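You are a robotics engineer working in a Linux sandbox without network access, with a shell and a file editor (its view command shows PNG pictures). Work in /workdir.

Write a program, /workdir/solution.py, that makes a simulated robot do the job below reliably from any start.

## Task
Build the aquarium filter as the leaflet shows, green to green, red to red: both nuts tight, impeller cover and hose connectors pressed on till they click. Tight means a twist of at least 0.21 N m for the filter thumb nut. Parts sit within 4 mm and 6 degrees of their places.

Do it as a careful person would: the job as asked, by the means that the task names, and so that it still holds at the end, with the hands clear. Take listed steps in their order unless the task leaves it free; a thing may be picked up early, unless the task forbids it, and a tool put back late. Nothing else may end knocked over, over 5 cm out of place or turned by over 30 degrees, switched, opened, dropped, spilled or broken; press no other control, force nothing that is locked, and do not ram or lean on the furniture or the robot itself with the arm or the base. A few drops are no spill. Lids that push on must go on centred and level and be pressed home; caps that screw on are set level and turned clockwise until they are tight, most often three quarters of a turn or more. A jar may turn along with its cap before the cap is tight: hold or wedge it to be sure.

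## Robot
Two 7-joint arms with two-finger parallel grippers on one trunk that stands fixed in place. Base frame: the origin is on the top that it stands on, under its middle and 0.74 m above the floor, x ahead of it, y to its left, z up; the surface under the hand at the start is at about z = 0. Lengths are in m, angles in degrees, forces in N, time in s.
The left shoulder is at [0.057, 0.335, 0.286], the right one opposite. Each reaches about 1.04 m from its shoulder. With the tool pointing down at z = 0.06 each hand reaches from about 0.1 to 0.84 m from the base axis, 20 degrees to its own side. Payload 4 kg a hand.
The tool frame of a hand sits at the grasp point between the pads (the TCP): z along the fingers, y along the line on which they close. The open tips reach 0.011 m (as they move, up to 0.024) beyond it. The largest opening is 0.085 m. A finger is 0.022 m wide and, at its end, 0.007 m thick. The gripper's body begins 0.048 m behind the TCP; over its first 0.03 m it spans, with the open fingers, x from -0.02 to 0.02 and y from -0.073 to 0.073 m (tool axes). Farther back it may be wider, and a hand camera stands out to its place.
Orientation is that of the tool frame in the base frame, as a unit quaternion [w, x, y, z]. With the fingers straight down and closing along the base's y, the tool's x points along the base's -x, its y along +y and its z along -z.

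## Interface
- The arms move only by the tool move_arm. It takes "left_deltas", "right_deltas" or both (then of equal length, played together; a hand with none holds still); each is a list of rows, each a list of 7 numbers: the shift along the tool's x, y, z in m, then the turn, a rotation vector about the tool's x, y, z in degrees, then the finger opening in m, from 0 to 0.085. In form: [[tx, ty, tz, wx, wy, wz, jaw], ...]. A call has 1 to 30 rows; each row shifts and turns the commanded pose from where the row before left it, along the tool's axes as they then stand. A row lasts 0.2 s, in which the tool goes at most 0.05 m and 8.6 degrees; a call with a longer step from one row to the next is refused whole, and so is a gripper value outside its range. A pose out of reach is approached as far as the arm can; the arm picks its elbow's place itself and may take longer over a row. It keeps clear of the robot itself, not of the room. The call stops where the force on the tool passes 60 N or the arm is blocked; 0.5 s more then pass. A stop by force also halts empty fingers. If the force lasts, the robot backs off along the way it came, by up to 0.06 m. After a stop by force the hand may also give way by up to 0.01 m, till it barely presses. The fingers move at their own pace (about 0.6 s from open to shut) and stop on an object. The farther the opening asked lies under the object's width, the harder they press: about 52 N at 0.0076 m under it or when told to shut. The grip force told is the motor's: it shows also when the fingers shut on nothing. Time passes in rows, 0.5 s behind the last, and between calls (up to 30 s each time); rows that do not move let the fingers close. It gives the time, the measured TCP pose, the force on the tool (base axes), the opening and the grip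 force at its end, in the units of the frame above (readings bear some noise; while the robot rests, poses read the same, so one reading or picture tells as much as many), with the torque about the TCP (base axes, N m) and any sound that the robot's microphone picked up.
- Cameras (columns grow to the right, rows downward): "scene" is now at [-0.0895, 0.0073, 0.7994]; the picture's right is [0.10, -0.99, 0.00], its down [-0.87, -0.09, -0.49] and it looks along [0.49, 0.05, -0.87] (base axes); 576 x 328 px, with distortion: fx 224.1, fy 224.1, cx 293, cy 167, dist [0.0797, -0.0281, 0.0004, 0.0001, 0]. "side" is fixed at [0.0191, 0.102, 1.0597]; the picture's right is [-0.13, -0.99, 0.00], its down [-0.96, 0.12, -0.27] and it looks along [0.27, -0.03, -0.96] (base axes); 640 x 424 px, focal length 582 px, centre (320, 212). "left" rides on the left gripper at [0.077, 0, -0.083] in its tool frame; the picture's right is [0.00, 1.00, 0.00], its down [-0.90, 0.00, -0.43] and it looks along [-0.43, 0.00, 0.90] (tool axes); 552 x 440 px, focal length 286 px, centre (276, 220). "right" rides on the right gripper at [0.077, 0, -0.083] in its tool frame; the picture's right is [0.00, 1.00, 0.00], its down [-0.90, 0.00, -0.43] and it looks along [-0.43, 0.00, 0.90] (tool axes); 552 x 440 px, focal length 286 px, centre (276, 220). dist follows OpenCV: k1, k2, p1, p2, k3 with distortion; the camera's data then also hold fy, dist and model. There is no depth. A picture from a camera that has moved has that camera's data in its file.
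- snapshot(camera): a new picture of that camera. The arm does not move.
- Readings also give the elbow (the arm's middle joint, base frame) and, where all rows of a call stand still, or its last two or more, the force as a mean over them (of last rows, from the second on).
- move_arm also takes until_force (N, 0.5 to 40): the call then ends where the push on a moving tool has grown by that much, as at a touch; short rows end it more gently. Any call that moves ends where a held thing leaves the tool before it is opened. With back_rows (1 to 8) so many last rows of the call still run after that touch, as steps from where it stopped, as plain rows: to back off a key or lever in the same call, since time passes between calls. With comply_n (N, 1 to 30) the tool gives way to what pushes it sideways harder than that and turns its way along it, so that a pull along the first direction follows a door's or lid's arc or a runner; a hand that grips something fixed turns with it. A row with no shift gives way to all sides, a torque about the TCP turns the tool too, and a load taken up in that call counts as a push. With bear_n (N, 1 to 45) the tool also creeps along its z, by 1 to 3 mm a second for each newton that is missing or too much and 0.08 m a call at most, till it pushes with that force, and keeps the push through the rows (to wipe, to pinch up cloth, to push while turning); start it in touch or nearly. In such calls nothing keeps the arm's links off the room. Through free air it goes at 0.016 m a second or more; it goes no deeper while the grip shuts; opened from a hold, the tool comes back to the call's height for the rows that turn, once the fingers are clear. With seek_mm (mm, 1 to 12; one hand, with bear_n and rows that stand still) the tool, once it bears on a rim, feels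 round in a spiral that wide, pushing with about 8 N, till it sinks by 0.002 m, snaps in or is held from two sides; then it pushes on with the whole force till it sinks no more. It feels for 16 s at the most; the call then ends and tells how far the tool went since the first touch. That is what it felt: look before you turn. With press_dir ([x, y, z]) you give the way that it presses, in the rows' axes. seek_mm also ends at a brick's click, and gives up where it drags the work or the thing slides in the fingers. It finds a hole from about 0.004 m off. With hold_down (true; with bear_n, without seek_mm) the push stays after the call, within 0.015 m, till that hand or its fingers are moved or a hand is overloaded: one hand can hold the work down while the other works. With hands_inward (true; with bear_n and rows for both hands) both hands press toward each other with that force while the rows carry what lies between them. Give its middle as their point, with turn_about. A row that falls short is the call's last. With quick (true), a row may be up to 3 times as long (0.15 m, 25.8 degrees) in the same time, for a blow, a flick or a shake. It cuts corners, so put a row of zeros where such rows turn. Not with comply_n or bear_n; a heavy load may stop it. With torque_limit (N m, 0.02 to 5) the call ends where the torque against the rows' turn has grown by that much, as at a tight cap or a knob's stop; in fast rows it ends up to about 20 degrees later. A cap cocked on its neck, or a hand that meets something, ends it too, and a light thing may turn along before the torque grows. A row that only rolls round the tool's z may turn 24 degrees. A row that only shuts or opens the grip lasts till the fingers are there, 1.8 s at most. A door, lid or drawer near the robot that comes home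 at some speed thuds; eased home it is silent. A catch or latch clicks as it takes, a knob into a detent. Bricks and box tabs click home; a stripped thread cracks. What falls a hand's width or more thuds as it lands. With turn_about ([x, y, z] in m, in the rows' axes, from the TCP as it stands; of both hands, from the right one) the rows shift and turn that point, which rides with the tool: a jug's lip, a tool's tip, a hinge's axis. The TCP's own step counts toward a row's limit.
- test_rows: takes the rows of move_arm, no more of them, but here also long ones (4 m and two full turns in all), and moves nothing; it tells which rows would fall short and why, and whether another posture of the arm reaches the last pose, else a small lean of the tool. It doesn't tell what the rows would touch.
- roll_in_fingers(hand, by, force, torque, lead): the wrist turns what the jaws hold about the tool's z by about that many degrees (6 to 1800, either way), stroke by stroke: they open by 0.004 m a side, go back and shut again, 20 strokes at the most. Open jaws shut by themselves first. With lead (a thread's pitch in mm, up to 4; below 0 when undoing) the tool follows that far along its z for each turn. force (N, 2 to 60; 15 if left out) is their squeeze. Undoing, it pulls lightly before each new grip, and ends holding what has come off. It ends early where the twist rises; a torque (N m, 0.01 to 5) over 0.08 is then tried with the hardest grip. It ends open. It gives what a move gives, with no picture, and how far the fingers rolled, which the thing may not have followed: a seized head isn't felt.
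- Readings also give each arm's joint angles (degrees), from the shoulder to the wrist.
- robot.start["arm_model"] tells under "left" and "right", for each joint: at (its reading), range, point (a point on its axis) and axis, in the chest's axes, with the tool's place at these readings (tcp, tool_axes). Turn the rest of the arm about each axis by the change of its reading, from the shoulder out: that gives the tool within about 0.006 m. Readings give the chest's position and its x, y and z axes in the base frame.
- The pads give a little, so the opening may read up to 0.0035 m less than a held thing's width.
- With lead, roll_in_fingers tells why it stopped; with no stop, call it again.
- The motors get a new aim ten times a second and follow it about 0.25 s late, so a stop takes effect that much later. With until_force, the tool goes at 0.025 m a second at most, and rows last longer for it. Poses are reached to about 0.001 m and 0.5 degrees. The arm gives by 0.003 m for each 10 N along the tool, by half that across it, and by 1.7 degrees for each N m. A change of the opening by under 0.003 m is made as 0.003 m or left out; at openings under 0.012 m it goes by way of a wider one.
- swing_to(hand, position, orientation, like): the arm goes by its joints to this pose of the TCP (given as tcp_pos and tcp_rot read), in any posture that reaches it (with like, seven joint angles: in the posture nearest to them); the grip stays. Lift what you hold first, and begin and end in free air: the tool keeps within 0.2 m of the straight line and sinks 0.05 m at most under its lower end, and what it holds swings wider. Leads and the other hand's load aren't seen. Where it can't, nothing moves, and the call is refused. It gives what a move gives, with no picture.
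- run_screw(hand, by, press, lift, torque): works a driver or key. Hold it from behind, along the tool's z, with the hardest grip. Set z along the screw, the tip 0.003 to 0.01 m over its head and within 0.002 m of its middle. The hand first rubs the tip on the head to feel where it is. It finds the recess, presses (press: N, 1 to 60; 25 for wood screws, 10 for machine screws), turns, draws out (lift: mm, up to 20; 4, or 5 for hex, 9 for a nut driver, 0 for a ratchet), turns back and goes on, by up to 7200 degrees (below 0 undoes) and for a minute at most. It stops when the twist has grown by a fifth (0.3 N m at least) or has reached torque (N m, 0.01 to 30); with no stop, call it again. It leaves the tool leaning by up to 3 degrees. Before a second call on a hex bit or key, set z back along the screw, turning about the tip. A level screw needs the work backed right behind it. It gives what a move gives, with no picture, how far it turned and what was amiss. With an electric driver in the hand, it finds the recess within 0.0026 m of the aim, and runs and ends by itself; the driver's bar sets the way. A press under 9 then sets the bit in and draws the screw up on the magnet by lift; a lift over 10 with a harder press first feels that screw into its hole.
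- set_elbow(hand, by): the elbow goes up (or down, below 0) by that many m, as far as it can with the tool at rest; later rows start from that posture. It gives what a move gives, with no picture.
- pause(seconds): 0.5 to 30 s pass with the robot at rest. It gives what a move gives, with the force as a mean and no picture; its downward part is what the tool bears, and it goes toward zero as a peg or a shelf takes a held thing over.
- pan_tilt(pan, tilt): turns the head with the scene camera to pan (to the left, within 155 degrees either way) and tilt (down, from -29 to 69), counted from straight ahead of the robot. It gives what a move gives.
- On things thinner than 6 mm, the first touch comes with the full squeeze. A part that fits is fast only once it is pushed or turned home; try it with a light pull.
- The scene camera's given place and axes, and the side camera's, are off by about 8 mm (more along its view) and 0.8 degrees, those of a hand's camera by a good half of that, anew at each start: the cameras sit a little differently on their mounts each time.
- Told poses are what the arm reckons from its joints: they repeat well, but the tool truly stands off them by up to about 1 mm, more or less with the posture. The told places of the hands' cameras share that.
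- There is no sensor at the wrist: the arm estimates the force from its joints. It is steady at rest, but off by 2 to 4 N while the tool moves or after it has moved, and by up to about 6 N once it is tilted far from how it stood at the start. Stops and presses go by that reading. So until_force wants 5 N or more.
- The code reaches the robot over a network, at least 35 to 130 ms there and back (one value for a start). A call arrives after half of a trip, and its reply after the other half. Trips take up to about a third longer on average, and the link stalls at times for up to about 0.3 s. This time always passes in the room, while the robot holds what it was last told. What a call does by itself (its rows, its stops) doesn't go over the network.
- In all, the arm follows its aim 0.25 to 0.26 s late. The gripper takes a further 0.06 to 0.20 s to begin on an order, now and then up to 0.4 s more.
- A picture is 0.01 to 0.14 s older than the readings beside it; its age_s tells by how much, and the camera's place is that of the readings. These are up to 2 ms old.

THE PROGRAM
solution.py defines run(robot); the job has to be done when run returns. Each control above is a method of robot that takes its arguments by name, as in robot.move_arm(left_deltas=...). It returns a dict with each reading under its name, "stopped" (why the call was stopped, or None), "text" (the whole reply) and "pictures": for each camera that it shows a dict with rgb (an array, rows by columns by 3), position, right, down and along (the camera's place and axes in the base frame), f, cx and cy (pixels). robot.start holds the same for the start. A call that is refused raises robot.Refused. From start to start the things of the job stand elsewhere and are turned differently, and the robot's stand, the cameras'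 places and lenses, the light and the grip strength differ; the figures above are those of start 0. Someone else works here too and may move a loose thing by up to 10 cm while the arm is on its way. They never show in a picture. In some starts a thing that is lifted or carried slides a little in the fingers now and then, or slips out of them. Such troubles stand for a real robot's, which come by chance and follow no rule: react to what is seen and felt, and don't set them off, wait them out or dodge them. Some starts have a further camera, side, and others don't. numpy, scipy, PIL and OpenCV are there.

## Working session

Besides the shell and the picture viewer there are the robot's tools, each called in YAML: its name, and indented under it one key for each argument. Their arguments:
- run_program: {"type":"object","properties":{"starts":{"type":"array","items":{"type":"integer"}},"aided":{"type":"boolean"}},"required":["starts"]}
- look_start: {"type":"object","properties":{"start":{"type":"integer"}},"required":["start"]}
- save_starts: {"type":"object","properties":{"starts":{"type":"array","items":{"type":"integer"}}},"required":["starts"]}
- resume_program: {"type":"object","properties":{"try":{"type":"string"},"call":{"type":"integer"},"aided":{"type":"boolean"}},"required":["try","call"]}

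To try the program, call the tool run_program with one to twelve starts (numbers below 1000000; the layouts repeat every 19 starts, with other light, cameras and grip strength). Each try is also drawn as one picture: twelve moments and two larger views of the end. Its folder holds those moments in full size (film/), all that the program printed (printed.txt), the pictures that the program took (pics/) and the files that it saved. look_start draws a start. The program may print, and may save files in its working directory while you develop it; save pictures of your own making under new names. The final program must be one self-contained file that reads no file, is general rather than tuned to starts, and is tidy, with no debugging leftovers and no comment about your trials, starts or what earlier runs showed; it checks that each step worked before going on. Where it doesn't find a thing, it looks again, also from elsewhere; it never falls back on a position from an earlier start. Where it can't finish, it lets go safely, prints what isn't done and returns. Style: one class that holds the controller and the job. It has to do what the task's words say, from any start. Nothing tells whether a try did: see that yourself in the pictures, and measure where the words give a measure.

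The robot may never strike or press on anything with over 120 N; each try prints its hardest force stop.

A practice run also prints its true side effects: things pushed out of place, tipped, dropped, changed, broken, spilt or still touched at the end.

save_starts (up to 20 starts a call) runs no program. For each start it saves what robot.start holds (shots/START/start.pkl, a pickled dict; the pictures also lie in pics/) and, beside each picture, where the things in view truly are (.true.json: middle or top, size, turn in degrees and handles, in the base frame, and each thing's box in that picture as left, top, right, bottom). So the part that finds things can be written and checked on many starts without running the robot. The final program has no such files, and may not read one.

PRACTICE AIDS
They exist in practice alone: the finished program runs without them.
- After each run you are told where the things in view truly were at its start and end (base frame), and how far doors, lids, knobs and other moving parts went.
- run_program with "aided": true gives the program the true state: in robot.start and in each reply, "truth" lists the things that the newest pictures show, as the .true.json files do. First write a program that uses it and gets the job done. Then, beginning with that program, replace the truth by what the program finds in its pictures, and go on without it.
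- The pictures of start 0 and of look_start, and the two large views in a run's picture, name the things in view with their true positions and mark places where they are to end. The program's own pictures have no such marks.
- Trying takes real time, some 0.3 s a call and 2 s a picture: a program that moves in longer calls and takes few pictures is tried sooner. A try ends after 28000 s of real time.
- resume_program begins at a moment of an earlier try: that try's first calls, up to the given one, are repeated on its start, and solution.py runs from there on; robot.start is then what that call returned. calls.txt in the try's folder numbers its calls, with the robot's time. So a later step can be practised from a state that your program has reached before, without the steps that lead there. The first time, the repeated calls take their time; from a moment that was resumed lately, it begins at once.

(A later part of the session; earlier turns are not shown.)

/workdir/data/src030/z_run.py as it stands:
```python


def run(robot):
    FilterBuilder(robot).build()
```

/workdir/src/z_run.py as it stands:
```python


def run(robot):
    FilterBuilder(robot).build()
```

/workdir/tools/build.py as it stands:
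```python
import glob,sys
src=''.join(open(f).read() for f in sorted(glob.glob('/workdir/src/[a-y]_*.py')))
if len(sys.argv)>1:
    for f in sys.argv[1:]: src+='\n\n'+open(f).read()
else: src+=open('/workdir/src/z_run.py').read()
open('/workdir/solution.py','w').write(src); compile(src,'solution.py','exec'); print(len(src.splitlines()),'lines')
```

```bash
cd /workdir && cat src/d_find.py
```

```text
# ---------------------------------------------------------------- finding things by their colours

def table_balance(images):
    """Gains that bring the table, which fills most of the pictures, to its usual colour."""
    pixels = np.concatenate([image[::4, ::4].reshape(-1, 3) for image in images])
    hue, strength, value = cv2.cvtColor(pixels[None] / 255, cv2.COLOR_RGB2HSV)[0].T
    return WOOD_COLOUR / np.median(pixels[(abs(hue - 35) < 12) & (abs(strength - 0.55) < 0.25) & (value > 0.25)], 0)


def colours_in(image):
    """The class of each pixel of a balanced picture."""
    hue, strength, value = cv2.split(cv2.cvtColor(cv2.GaussianBlur(image, (0, 0), 0.6) / 255, cv2.COLOR_RGB2HSV))
    table = np.quantile(np.r_[hue[(abs(hue - 36) < 12) & (strength > 0.35) & (value > 0.3)], [35] * 500], 0.3)
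    vivid = strength + 0.42 * value
    rules = ((DARK, value < 0.2),
             (BLUE, (abs(hue - 212) < 17) & (strength > 0.55) & (strength * value > 0.22)),
             (GREEN, (abs(hue - 122) < 30) & (strength > 0.4)),
             (TEAL, (abs(hue - 168) < 20) & (strength > 0.2)),
             (RED, (abs(hue - 188) > 175) & (strength > 0.4)),
             (ORANGE, (strength > 0.5) & (hue < np.where(vivid > 1.1, 33, 26))),
             (YELLOW, (hue > table + 5) & (hue < 65) & (vivid > 0.93)),
             (WOOD, (abs(hue - 40) < 20) & (strength > np.maximum(0.3, 0.8 - value / 2))),
             (DARK, value < 0.37))
    return np.select([rule for _, rule in rules], [colour for colour, _ in rules], PALE).astype(np.uint16)


def silhouette(view, form, frame):
    """Which pixels a posed shape covers."""
    mask = np.zeros(view.image.shape[:2], np.uint8)
    for solid in form.solids:
        points = carry(frame, outline(solid, 0.01)[:, 0] if solid.radii is not None else corners(solid))
        if (carry(inverse(view.frame), points)[:, 2] > 0.005).all():
            cv2.fillConvexPoly(mask, cv2.convexHull(np.rint(project(view, points)).astype(np.int32)), 1)
    return mask


def grown(mask, pixels):
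    return cv2.dilate(mask.astype(np.uint8), np.ones((2 * pixels + 1,) * 2, np.uint8)) > 0


def level_map(view, values, height):
    """What a picture shows of a level plane, on the grid of the table's map; zero where it shows nothing."""
    plane = np.array([[CELL, 0, MAP_CORNER[0]], [0, CELL, MAP_CORNER[1]], [0, 0, height], [0, 0, 1]])
    lens = np.array([[view.focal, 0, view.centre[0]], [0, view.focal, view.centre[1]], [0, 0, 1]])
    homography = lens @ (inverse(view.frame) @ plane)[:3]
    ahead = np.add.outer(np.arange(MAP_SIZE[1]) * homography[2, 1], np.arange(MAP_SIZE[0]) * homography[2, 0])
    flags = cv2.INTER_NEAREST | cv2.WARP_INVERSE_MAP
    return cv2.warpPerspective(values, homography, MAP_SIZE, flags=flags) * (ahead + homography[2, 2] > 0)


def count_views(views, colours, height):
    """For each cell of a level plane, how many views show one of the colours there, and how many show it at all."""
    shown = np.array([level_map(view, view.wiped, height) for view in views])
    return ((shown & colours) > 0).sum(0), (shown > KNOWN).sum(0)


def shaded(colours):
    """Pale things look dark in a shadow."""
    return colours | DARK if colours & PALE else colours


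def guesses(sort, rest, views):
    """Poses at which cuts through a resting part lie on its colours while the space round them does not."""
    reach, cuts = round(sort.size / CELL) + 4, []
    for mark in sort.marks:
        points = carry(rest, mark.skin)
        for height in np.quantile(points[:, 2], (0.15, 0.85)):
            cut = np.zeros((2 * reach + 1,) * 2, np.float32)
            near = np.rint(16 * (points[np.abs(points[:, 2] - height) < 0.006, :2] / CELL + reach))
            cv2.fillConvexPoly(cut, cv2.convexHull(near.astype(np.int32)), 1, shift=4)
            around = grown(cut, 3) & ~grown(cut, 1)
            hits, seen = count_views(views, shaded(mark.colours), height)
            cuts.append((np.float32(hits / (seen + 0.5)), np.float32(cut / cut.sum() - 0.7 * around / around.sum())))
    yaws = range(0, 360, 10 if reach < 20 else 6)
    turns = [cv2.getRotationMatrix2D((reach, reach), -yaw, 1) for yaw in yaws]
    scores = np.array([sum(cv2.filter2D(votes, -1, cv2.warpAffine(cut, turned, cut.shape)) for votes, cut in cuts)
                       for turned in turns]) / len(cuts)
    best = scores.max(0)
    peaks = np.argwhere((best == cv2.dilate(best, np.ones((7, 7)))) & (best > 0.2))
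    for row, column in sorted(peaks, key=lambda peak: -best[tuple(peak)])[:6]:
        place = pose(*MAP_CORNER + CELL * np.array([column, row])) @ turn(Z, yaws[scores[:, row, column].argmax()])
        yield best[row, column], place @ rest
        if len(sort.twins) == 1 or sort.round and abs(rest[2, 2]) < 0.9:
            yield best[row, column], place @ turn(Z, 180) @ rest


def colours_at(view, points):
    """The colours that a view shows at points; zero where they are out of sight."""
    pixels = project(view, points)[None].astype(np.float32)
    return cv2.remap(view.colours, pixels, None, cv2.INTER_NEAREST)[0] * visible(view, points)


def views_on(sort, frame, views):
    """The views that show a posed part best, and the largest share of it that any of them shows."""
    points = carry(frame, sort.skin[::1 + len(sort.skin) // 40])
    shares = np.array([(colours_at(view, points) > 0).mean() for view in views])
    worth = shares / [np.linalg.norm(view.frame[:3, 3] - frame[:3, 3]) for view in views]
    return [views[k] for k in np.argsort(-worth)[:5] if worth[k] >= 0.3 * worth.max()], shares.max()


def fill(sort, frame, views):
    """Share of a posed part and of its marks that the views show in the right colours."""
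    shares = []
    for mark in sort.marks:
        inner = carry(frame, 0.8 * mark.skin[::1 + len(mark.skin) // 150] + 0.2 * mark.skin.mean(0))
        shown = np.concatenate([colours_at(view, inner) for view in views])
        shares.append((((shown & shaded(mark.colours)) > 0).sum() + 3) / ((shown > 0).sum() + 4))
    return np.mean(shares)


def match(sort, frame, views, freedom, reach=12):
    """Fits a part near a pose on the views that show it best, and tells whether it is there."""
    views = views_on(sort, frame, views)[0]
    found = fit(sort.form, frame, views, freedom, reach)
    found.fill = fill(sort, found.frame, views)
    found.there = found.score > 0.42 and found.fill > (0.25 if found.score > 0.68 and found.count > 50 else 0.5)
    found.worth = found.score + found.fill / 2
    return found


def play(sort, frame, shift, lift=0.0):
    """Freedom of a part to shift, to turn by as much as moves its outline that far, and to lean unless it stands flat.

    Of the round parts only the impeller shows how it is turned about its axis.
    """
    spin = 0 if sort.round and abs(frame[2, 2]) > 0.9 else math.degrees(shift / sort.size)
    freedom = loose(frame, shift, spin, lift, 0.05 if frame[2, 2] > 0.9 and frame[2, 3] < 0.003 else 1.5)
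    return np.r_[freedom, [[0, 0, 0, 0, 0, min(0.3, shift / 0.008)]]] if sort.form is IMPELLER else freedom


def adrift(sort, shift):
    """Freedom of a part to shift, and to turn about its middle by as much as moves its outline a little farther."""
    return np.diag([shift] * 3 + [1.3 * shift / sort.size] * 3) @ adjoint(pose(*sort.middle)).T


def propped(sort, frame, things, view):
    """Whether a posed part lies close by one of the things, and sinks neither into the table nor into a part known in the view."""
    core = carry(frame, (sort.skin + sort.middle) / 2)
    sunk = max((distance(form, carry(inverse(place), core)) < 0).mean() for form, place in view.hiders)
    return (sunk < 0.15 and carry(frame, sort.skin)[:, 2].min() > -0.004
            and (distance(sort.form, carry(inverse(frame), things[:, :3])) - things[:, 3]).min() < 0.015)


def best_of(matches):
    return max((found for found in matches if found.there), key=lambda found: found.worth, default=None)


def halo(sort, frame, views):
    """Share of the space round a posed part that the views show in the part's colours."""
    masks = [silhouette(view, sort.form, frame) for view in views]
    around = np.concatenate([view.wiped[grown(mask, 6) & ~grown(mask, 2)] for view, mask in zip(views, masks)])
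    return ((around & sort.colours) > 0).sum() / ((around > 0).sum() + 1)


def signs(view, colours, clutter):
    """How much each pixel speaks for a thing of these colours: most where it has one that nothing known accounts for."""
    shown, behind = view.colours & shaded(colours), np.zeros(view.colours.shape, bool)
    pixels = np.rint(project(view, clutter[:, :3])).astype(int)[:, ::-1]
    behind[tuple(pixels[((pixels >= 0) & (pixels < behind.shape)).all(1)].T)] = True
    usual = view.usual | grown(behind, 6) * np.uint16(PALE | DARK)
    strange = cv2.morphologyEx(np.uint8((shown & ~usual) > 0), cv2.MORPH_CLOSE, np.ones((5, 5))) > 0
    rules = [strange, (shown & colours) > 0, (shown > 0) | (view.colours == 0), view.wiped == KNOWN]
    return cv2.GaussianBlur(np.float32(np.select(rules, [1, 0.15, 0, -0.3], -1)), (0, 0), 1)


def lumps(sort, views, area):
    """Places over an area of the map at which the views agree on a lump of a part's colours and size."""
    heights, size, levels = np.arange(0.006, 0.17, 2 * CELL), sort.size / CELL, []
    for height in heights:
        shown = np.array([level_map(view, np.mean(view.signs, 0), height) for view in views])
        votes = np.maximum(shown.sum(0) / ((shown != 0).sum(0) + 2), 0) ** 2
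        levels.append(cv2.GaussianBlur(votes * area, (0, 0), size / 3) - cv2.blur(votes, (round(3 * size) | 1,) * 2))
    best = np.max(levels, 0)
    peaks = np.argwhere((best == cv2.dilate(best, np.ones((9, 9)))) & (best > 0.001))
    return [np.r_[MAP_CORNER + CELL * np.array([column, row]), heights[np.argmax([level[row, column] for level in levels])]]
            for row, column in sorted(peaks, key=lambda peak: -best[tuple(peak)])]


def tumbles(sort, views, place, tops, rest):
    """Poses near a place and on the map's tops at which a part's outline holds the most signs of it; the best first.

    The part is tilted as in the rest, or in any way if none is given.
    """
    rng = np.random.default_rng(0)
    marks = [facets(mark.form, rng, 40 if k else 200) for k, mark in enumerate(sort.marks)]

    def rate(turns, places):
        surfaces = [(points - sort.middle) @ turns + places[:, None] for points, _ in marks]
        over = surfaces[0][..., 2] - tops[map_cells(surfaces[0])]
        score = -(over < -0.003).mean(1) / 2 - 5 * np.maximum(over.min(1), 0) - 0.03 * ((places - place) ** 2).sum(1) / sort.size ** 2
        for view in views:
            sight = turns @ (view.frame[:3, 3] - place) / np.linalg.norm(view.frame[:3, 3] - place)
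            for shown, surface, (_, normals) in zip(view.signs, surfaces, marks):
                score += (sample(shown, project(view, surface)) * np.abs(sight @ normals.T)).sum(1) / (200 * len(views))
        return score

    axes, kept = (np.ones(3), 40) if rest is None else (Z, 6)
    turns = (LEVEL if rest is None else rest)[:3, :3].T @ Rotation.from_rotvec(axes * rng.uniform(-3.2, 3.2, (75 * kept, 3))).as_matrix()
    places = place + 0.25 * sort.size * rng.normal(size=(len(turns), 3))
    best = np.argsort(-rate(turns, places))[:kept]
    for spread in np.geomspace(0.3, 0.04, 14):
        parents = np.repeat(best, 20)
        steps = spread * rng.normal(size=(len(parents), 6))
        steps[::20] = 0
        turns = turns[parents] @ Rotation.from_rotvec(axes * steps[:, :3]).as_matrix()
        places = places[parents] + 0.4 * sort.size * steps[:, 3:]
        scores = rate(turns, places)
        best = scores.reshape(kept, 20).argmax(1) + 20 * np.arange(kept)
    return [pose(*places[k], turns[k].T) @ pose(*-sort.middle) for k in sorted(best, key=lambda k: -scores[k])]


def alike(sort, first, second):
    """Whether a part looks much the same at two poses."""
    turned = angle(first[:3, 2], second[:3, 2]) / 2 if sort.round else min(gap_between(first, second @ twin)[1] for twin in sort.twins)
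    return turned < 10 and np.linalg.norm(carry(first, sort.middle) - carry(second, sort.middle)) < 0.008


def odd_guesses(sort, views, things):
    """The likeliest poses of a part that leans on one of the things or lies on top of it, fitted to the edges in view."""
    for view in views:
        view.signs = [signs(view, mark.colours, things[things[:, 3] > 0]) for mark in sort.marks]
    tops, chosen = cv2.erode(relief(things, 2 * CELL), np.ones((5, 5))), []
    for place, count in zip(lumps(sort, views, relief(things, sort.size) > 0), (8, 4, 3)):
        best = views_on(sort, pose(*place - sort.middle), views)[0]
        for rest in [*sort.rests, None]:
            enough = len(chosen) + (count if rest is None else 1)
            for frame in tumbles(sort, best, place, tops, rest):
                if len(chosen) < enough and not any(alike(sort, frame, other) for other in chosen):
                    chosen.append(frame)
    return [match(sort, frame, views, adrift(sort, 0.004)).frame for frame in chosen]


def hunt(sort, views, likely, free, things=None, seat=None):
    """Looks for a part on the free cells of the table: at the likely poses, and all over in any way that it can lie there.

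    Given the things on the table, it also looks on and against them, and given the part's seat, in that.
    """
    def rated(found, doubt=0.0):
        best, share = views_on(sort, found.frame, views)
        found.halo = halo(sort, found.frame, best)
        found.worth -= found.halo / 2 + 4 / (found.count + 1) + doubt
        found.there &= share > 0.15 and (not doubt or found.score > 0.52 and found.count > 90)
        return found

    def lying(frame):
        found = rated(match(sort, frame, views, play(sort, frame, 0.004), 8))
        found.there &= free[map_cells(carry(found.frame, sort.middle))]
        return found

    usual = list(map(lying, likely))
    if things is None and any(found.there and found.score > 0.55 for found in usual):
        return best_of(usual)
    ranked = sorted(((2 * score + fill(sort, frame, views_on(sort, frame, views)[0]), frame)
                     for rest in sort.rests for score, frame in guesses(sort, rest, views)), key=lambda guess: -guess[0])
    others = [lying(frame) for _, frame in ranked[:12]]
    if things is not None:
        odd = (match(sort, frame, views, adrift(sort, 0.002), 8) for frame in odd_guesses(sort, views, things))
        others += [rated(found, 0.06) for found in odd if propped(sort, found.frame, things, views[0])]
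    if seat is not None:
        others += [rated(found, 0.03) for found in seat_fits(sort, seat, views)]
    return best_of(usual + [found for found in others if found.halo < 0.45])


def blank_out(view, balls):
    """Marks what the balls cover in a view as not shown."""
    local = carry(inverse(view.frame), balls[:, :3])
    for pixel, place, radius in zip(project(view, balls[:, :3]), local, balls[:, 3]):
        if place[2] > 0.12:
            size = view.focal * radius * np.linalg.norm(place) / place[2] ** 2
            cv2.circle(view.colours, np.rint(pixel).astype(int).tolist(), round(size), 0, -1)


def wipe(views, sort, frame):
    """Marks a part as known in the views, so that it is not found again, and notes the colours that it accounts for."""
    for view in views:
        mask = grown(silhouette(view, sort.form, frame), 2) & (view.colours > 0)
        colours, counts = np.unique(view.colours[mask] & sort.colours, return_counts=True)
        view.wiped[mask] = KNOWN
        view.usual[mask] |= colours[counts > 0.2 * mask.sum()].sum().astype(np.uint16)
        view.hiders.append((sort.form, frame))


def leftovers(views):
    """Balls on the surface of all else that stands on the table ahead of the robot and shows in the views."""
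    heights, solid = np.arange(0.008, 0.3, 2 * CELL), []
    support = np.broadcast_to(MAP_CORNER[0] + CELL * np.arange(MAP_SIZE[0]) > 0, MAP_SIZE[::-1])
    for level, height in enumerate(heights):
        wood, seen = count_views(views, WOOD | YELLOW, height)
        free = wood + (height > 0.04) * count_views(views, KNOWN, height)[0]
        filled = (seen - wood >= 2) & (free <= 0.25 * (seen - wood))
        solid.append(support & (cv2.morphologyEx(np.uint8(filled), cv2.MORPH_OPEN, np.ones((3, 3))) > 0))
        support = grown(solid[-1], level % 2)
    solid = np.array(solid)[:, ::2, ::2]
    level, row, column = np.nonzero(solid & ~ndimage.binary_erosion(solid, border_value=1))
    return np.c_[MAP_CORNER + 2 * CELL * np.c_[column, row], heights[level], np.full(len(level), CELL)]


def hull_map(places):
    """Which cells of the table's map lie within the hull of the places."""
    cells = np.transpose(map_cells(np.asarray(places))[::-1]).astype(np.int32)
    return cv2.fillConvexPoly(np.zeros(MAP_SIZE[::-1], np.uint8), cv2.convexHull(cells), 1) > 0


def table_map(views, feet):
    """The cells of the table: among what stands on it, and where the views agree on the wood's grain, as they do not on the floor."""
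    grains = []
    for view in views:
        shown = np.float32(level_map(view, view.wiped, 0) == WOOD)
        shade = shown * level_map(view, cv2.GaussianBlur(view.image[..., 1], (0, 0), 1.5), 0)
        grains.append(shown * np.sign(shade * cv2.blur(shown, (7, 7)) - cv2.blur(shade, (7, 7))))
    count = np.abs(grains).sum(0)
    agreed = cv2.blur(np.sum(grains, 0) ** 2 - count - 0.4 * count * (count - 1), (15, 15)) > 0.4
    cells = np.argwhere(cv2.morphologyEx(np.uint8(agreed), cv2.MORPH_OPEN, np.ones((11, 11))))
    return hull_map(np.r_[MAP_CORNER + CELL * cells[:, ::-1], np.array(feet)[:, :2]])


def table_spots(views, feet, table):
    """Places well inside the table's edge: among its things, or where the views show bare wood."""
    wood, seen = count_views(views, WOOD, 0)
    bare = cv2.blur(np.float32(wood > 0.5 * seen + 0.5), (31, 31)) > 0.9
    places = np.array(list(itertools.product(np.arange(0.1, 0.6, 0.03), np.arange(-0.8, 0.8, 0.03))))
    return places[((hull_map(feet) | bare) & ~grown(~table, 16))[map_cells(places)]]
```

```bash
cd /workdir && cat dev/drop.py dev/drop2.py; cat tools/ov.sh; cat tools/odd1.py
```

```text
# test harness: opens the jaws somewhere on the way, to try the recovery
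import random
DROPS = {'impeller': 1, 'cover': 1, 'grid': 1, 'carbon cartridge': 1, 'blue foam': 1, 'black foam': 1, 'lid': 1, 'nut': 1, 'red connector': 1, 'green connector': 0}
class Dropper(Spy):
    left = 0; due = None
    def __getattr__(s, name):
        f = super().__getattr__(name)
        if name != 'move_arm': return f
        def g(**k):
            d = s.dev; L = d.held
            if L and s.due is not None and not L.entered and 'bear_n' not in k:
                key = d.hand + '_deltas'; rows = k[key]; way = np.cumsum(np.linalg.norm(np.array(rows)[:, :3], axis=1))
                if way[-1] > s.due:
                    n = int(np.argmax(way > s.due)); s.due = None; s.left -= 1; wide = min(OPEN, L.grip.width + 0.008); jaw = rows[-1][6]
                    f(**{**k, key: rows[:max(0, n - 1)] + [r[:6] + [wide] for r in rows[max(0, n - 1):n + 2]]})
                    o = f(**{key: [[0] * 6 + [wide]] * 2}); log('DROP', L.part.name, '#%d' % s.n, '->', (np.array(o[d.hand + '_tcp_pos']) * 1e3).round().tolist())
                    o = dict(f(**{key: [[0] * 6 + [jaw]]})); o['stopped'] = 'the held thing left the tool'; return o
                s.due -= way[-1]
            return f(**k)
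        return g
class Drop(Dev):
    def grasp(self, way):
        super().grasp(way); s = self.robot; s.due = None
        if s.left > 0 and way.part.name == self.step and way.grip.fits:
            seat = carry(self.filter.frame, self.seat[:3, 3]); far = np.linalg.norm(seat - way.part.frame[:3, 3]) + 0.06
            s.due = self.rng.uniform(0.015, 0.05) if self.rng.random() < 0.2 else self.rng.uniform(0.05, far + 0.03)
    def persist(self, step, *a, **k):
        if not a: return super().persist(step, *a, **k)
        self.robot.left, self.seat = DROPS[a[0].name], a[1]
        if super().persist(step, *a, tries=6): return True
        log('GIVEUP', a[0].name); self.failed.append(a[0].name)
        if self.load or a[0].name == 'lid': return False
        self.parts = [p for p in self.parts if p is not a[0]]
        for t in self.robot.snapshot(camera='scene')['truth']:
            if TRUE.get(t['name']) == a[0].name and not any(np.linalg.norm(carry(p.frame, p.sort.middle) - t['centre']) < 0.01 for p in self.standing()):
                log('LEFT', t)
                if np.linalg.norm(np.subtract(t['centre'][:2], self.filter.frame[:2, 3])) < 0.1 and t['centre'][2] > 0.06: return False
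                self.clutter = np.r_[self.clutter, [[*t['centre'], 0.02]]]
        return True
def run(robot):
    d = Drop(Dropper(robot)); d.robot.dev = d; d.failed = []; d.rng = random.Random(int(robot.start['pictures']['scene']['rgb'].sum()))
    try: d.build()
    except Exception: log(traceback.format_exc()); print(traceback.format_exc()[-500:])
    log('END', d.setbacks); print(len(d.setbacks), 'setbacks; gave up', d.failed); d.dump()
# test harness: lets each part fall over its seat, the filter or another thing, to try the recovery
import random
ONLY = None
class Drop(Dev):
    left = 0
    def line_up(self, seat):
        if self.left <= 0: return super().line_up(seat)
        self.left -= 1; r = self.rng; L = self.load; u = r.random(); S = L.part.sort.size
        if u < 0.25:
            how = 'seat'; self.travel(L.hand, self.over(seat, 0)); self.move(pose(r.gauss(0, 0.002), r.gauss(0, 0.002)) @ self.over(seat, L.part.sort.entry + r.uniform(0.008, 0.04)))
        else:
            for _ in range(20):
                if u < 0.75: how = 'filter'; p = carry(self.filter.frame, [seat[0, 3] + r.uniform(-0.07, 0.07), r.uniform(-0.045 - S / 2, 0.045 + S / 2), 0])
                else:
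                    o = r.choice([q for q in self.standing() if not q.sort.round]); how = o.name; p = carry(o.frame, r.choice(o.sort.skin)) + [r.gauss(0, S / 3), r.gauss(0, S / 3), 0]
                goal = self.over(seat, L.part.sort.entry + 0.02); goal = pose(*(p - carry(goal @ L.hold, L.part.sort.middle))[:2]) @ goal
                goal = pose(*goal[:2, 3]) @ turn(Z, r.gauss(0, 20)) @ pose(*-goal[:2, 3]) @ goal
                if self.convey(goal): break
        jaw = self.jaw[self.hand]; self.set_jaw(L.grip.width + 0.008); self.call('pause', seconds=0.5)
        log('DROP', L.part.name, '#%d' % self.robot.n, '->', (self.tool()[:3, 3] * 1e3).round().tolist(), how); self.glide(raised(self.aim, 0.03)); self.set_jaw(jaw)
        raise RuntimeError('the held thing left the tool')
    def persist(self, step, *a, **k):
        if not a: return super().persist(step, *a, **k)
        self.left = 1 if ONLY is None else ONLY.get(a[0].name, 0)
        if ONLY and not any(p.name in ONLY for p in self.parts): return False
        if super().persist(step, *a, tries=4 + self.left): return True
        log('GIVEUP', a[0].name); self.failed.append(a[0].name)
        if self.load or a[0].name == 'lid': return False
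        self.parts = [p for p in self.parts if p is not a[0]]
        for t in {tuple(t['centre']): t for v in self.views[-8:] for t in v.truth}.values():
            if TRUE.get(t['name']) == a[0].name and not any(np.linalg.norm(carry(p.frame, p.sort.middle) - t['centre']) < 0.01 for p in self.standing()):
                log('LEFT', t); q = carry(inverse(self.filter.frame), t['centre'])
                if abs(q[0]) < 0.14 and abs(q[1]) < 0.07 or a[0].name in ('grid', 'nut'): return False
                self.clutter = np.r_[self.clutter, [[*t['centre'], 0.02]]]
        return True
def run(robot):
    d = Drop(Spy(robot)); d.robot.dev = d; d.failed = []; d.rng = random.Random(int(robot.start['pictures']['scene']['rgb'].sum()))
    try: d.build()
    except Exception: log(traceback.format_exc()); print(traceback.format_exc()[-500:])
    log('END', d.setbacks); print(len(d.setbacks), 'setbacks; gave up', d.failed); d.dump()
#!/bin/bash
# overview of runs: ov.sh 021
for d in /workdir/runs/$1*; do echo "## $(basename $d) $(tail -1 $d/log.txt | cut -c1-4) $(grep -oE '#[0-9]+ t[0-9]+' $d/log.txt | tail -1)"; grep -E "^(SETBACK|Traceback)" $d/log.txt | cut -c1-130; grep ^FINAL $d/log.txt | sed -E "s,(impel|grid|carbo|blue |black|lid|nut|cover)\([^)]*t[0-2]\) ?,,g"; done
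from odd import *
_b=core.best_of; ALL=[]
def spy(m): m=list(m); ALL[:]=m; return _b(m)
core.best_of=spy
for f in files(sys.argv[1:]):
    b,p,V,t=case(f); t0=time.process_time(); r=hunt(p.sort,V,[],b.clutter,np.r_[b.things(),b.mast(),b.pedestals()],b.filter.frame@p.seat); t1=time.process_time()
    tell=lambda r:'%s s%.2f f%.2f h%.2f n%d w%.2f'%(err(p,r.frame,t)[1],r.score,r.fill,r.halo,r.count,r.worth)
    ok=r and err(p,r.frame,t)[0]<8; o=[m for m in ALL if (err(p,m.frame,t)[0]<8)!=bool(ok) and (m.there or not ok)]
    print(f[-16:-4],p.name[:6],len(V),'ok ' if ok else 'BAD' if r else 'NONE',r and tell(r),'|',o and tell(max(o,key=lambda m:m.worth)),'%.0fs'%(t1-t0),flush=True)
```

```bash
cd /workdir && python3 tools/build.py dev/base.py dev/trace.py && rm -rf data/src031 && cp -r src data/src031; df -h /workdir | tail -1
```

```text
2197 lines
/dev/vda        252G   11G   71G  13% /
```

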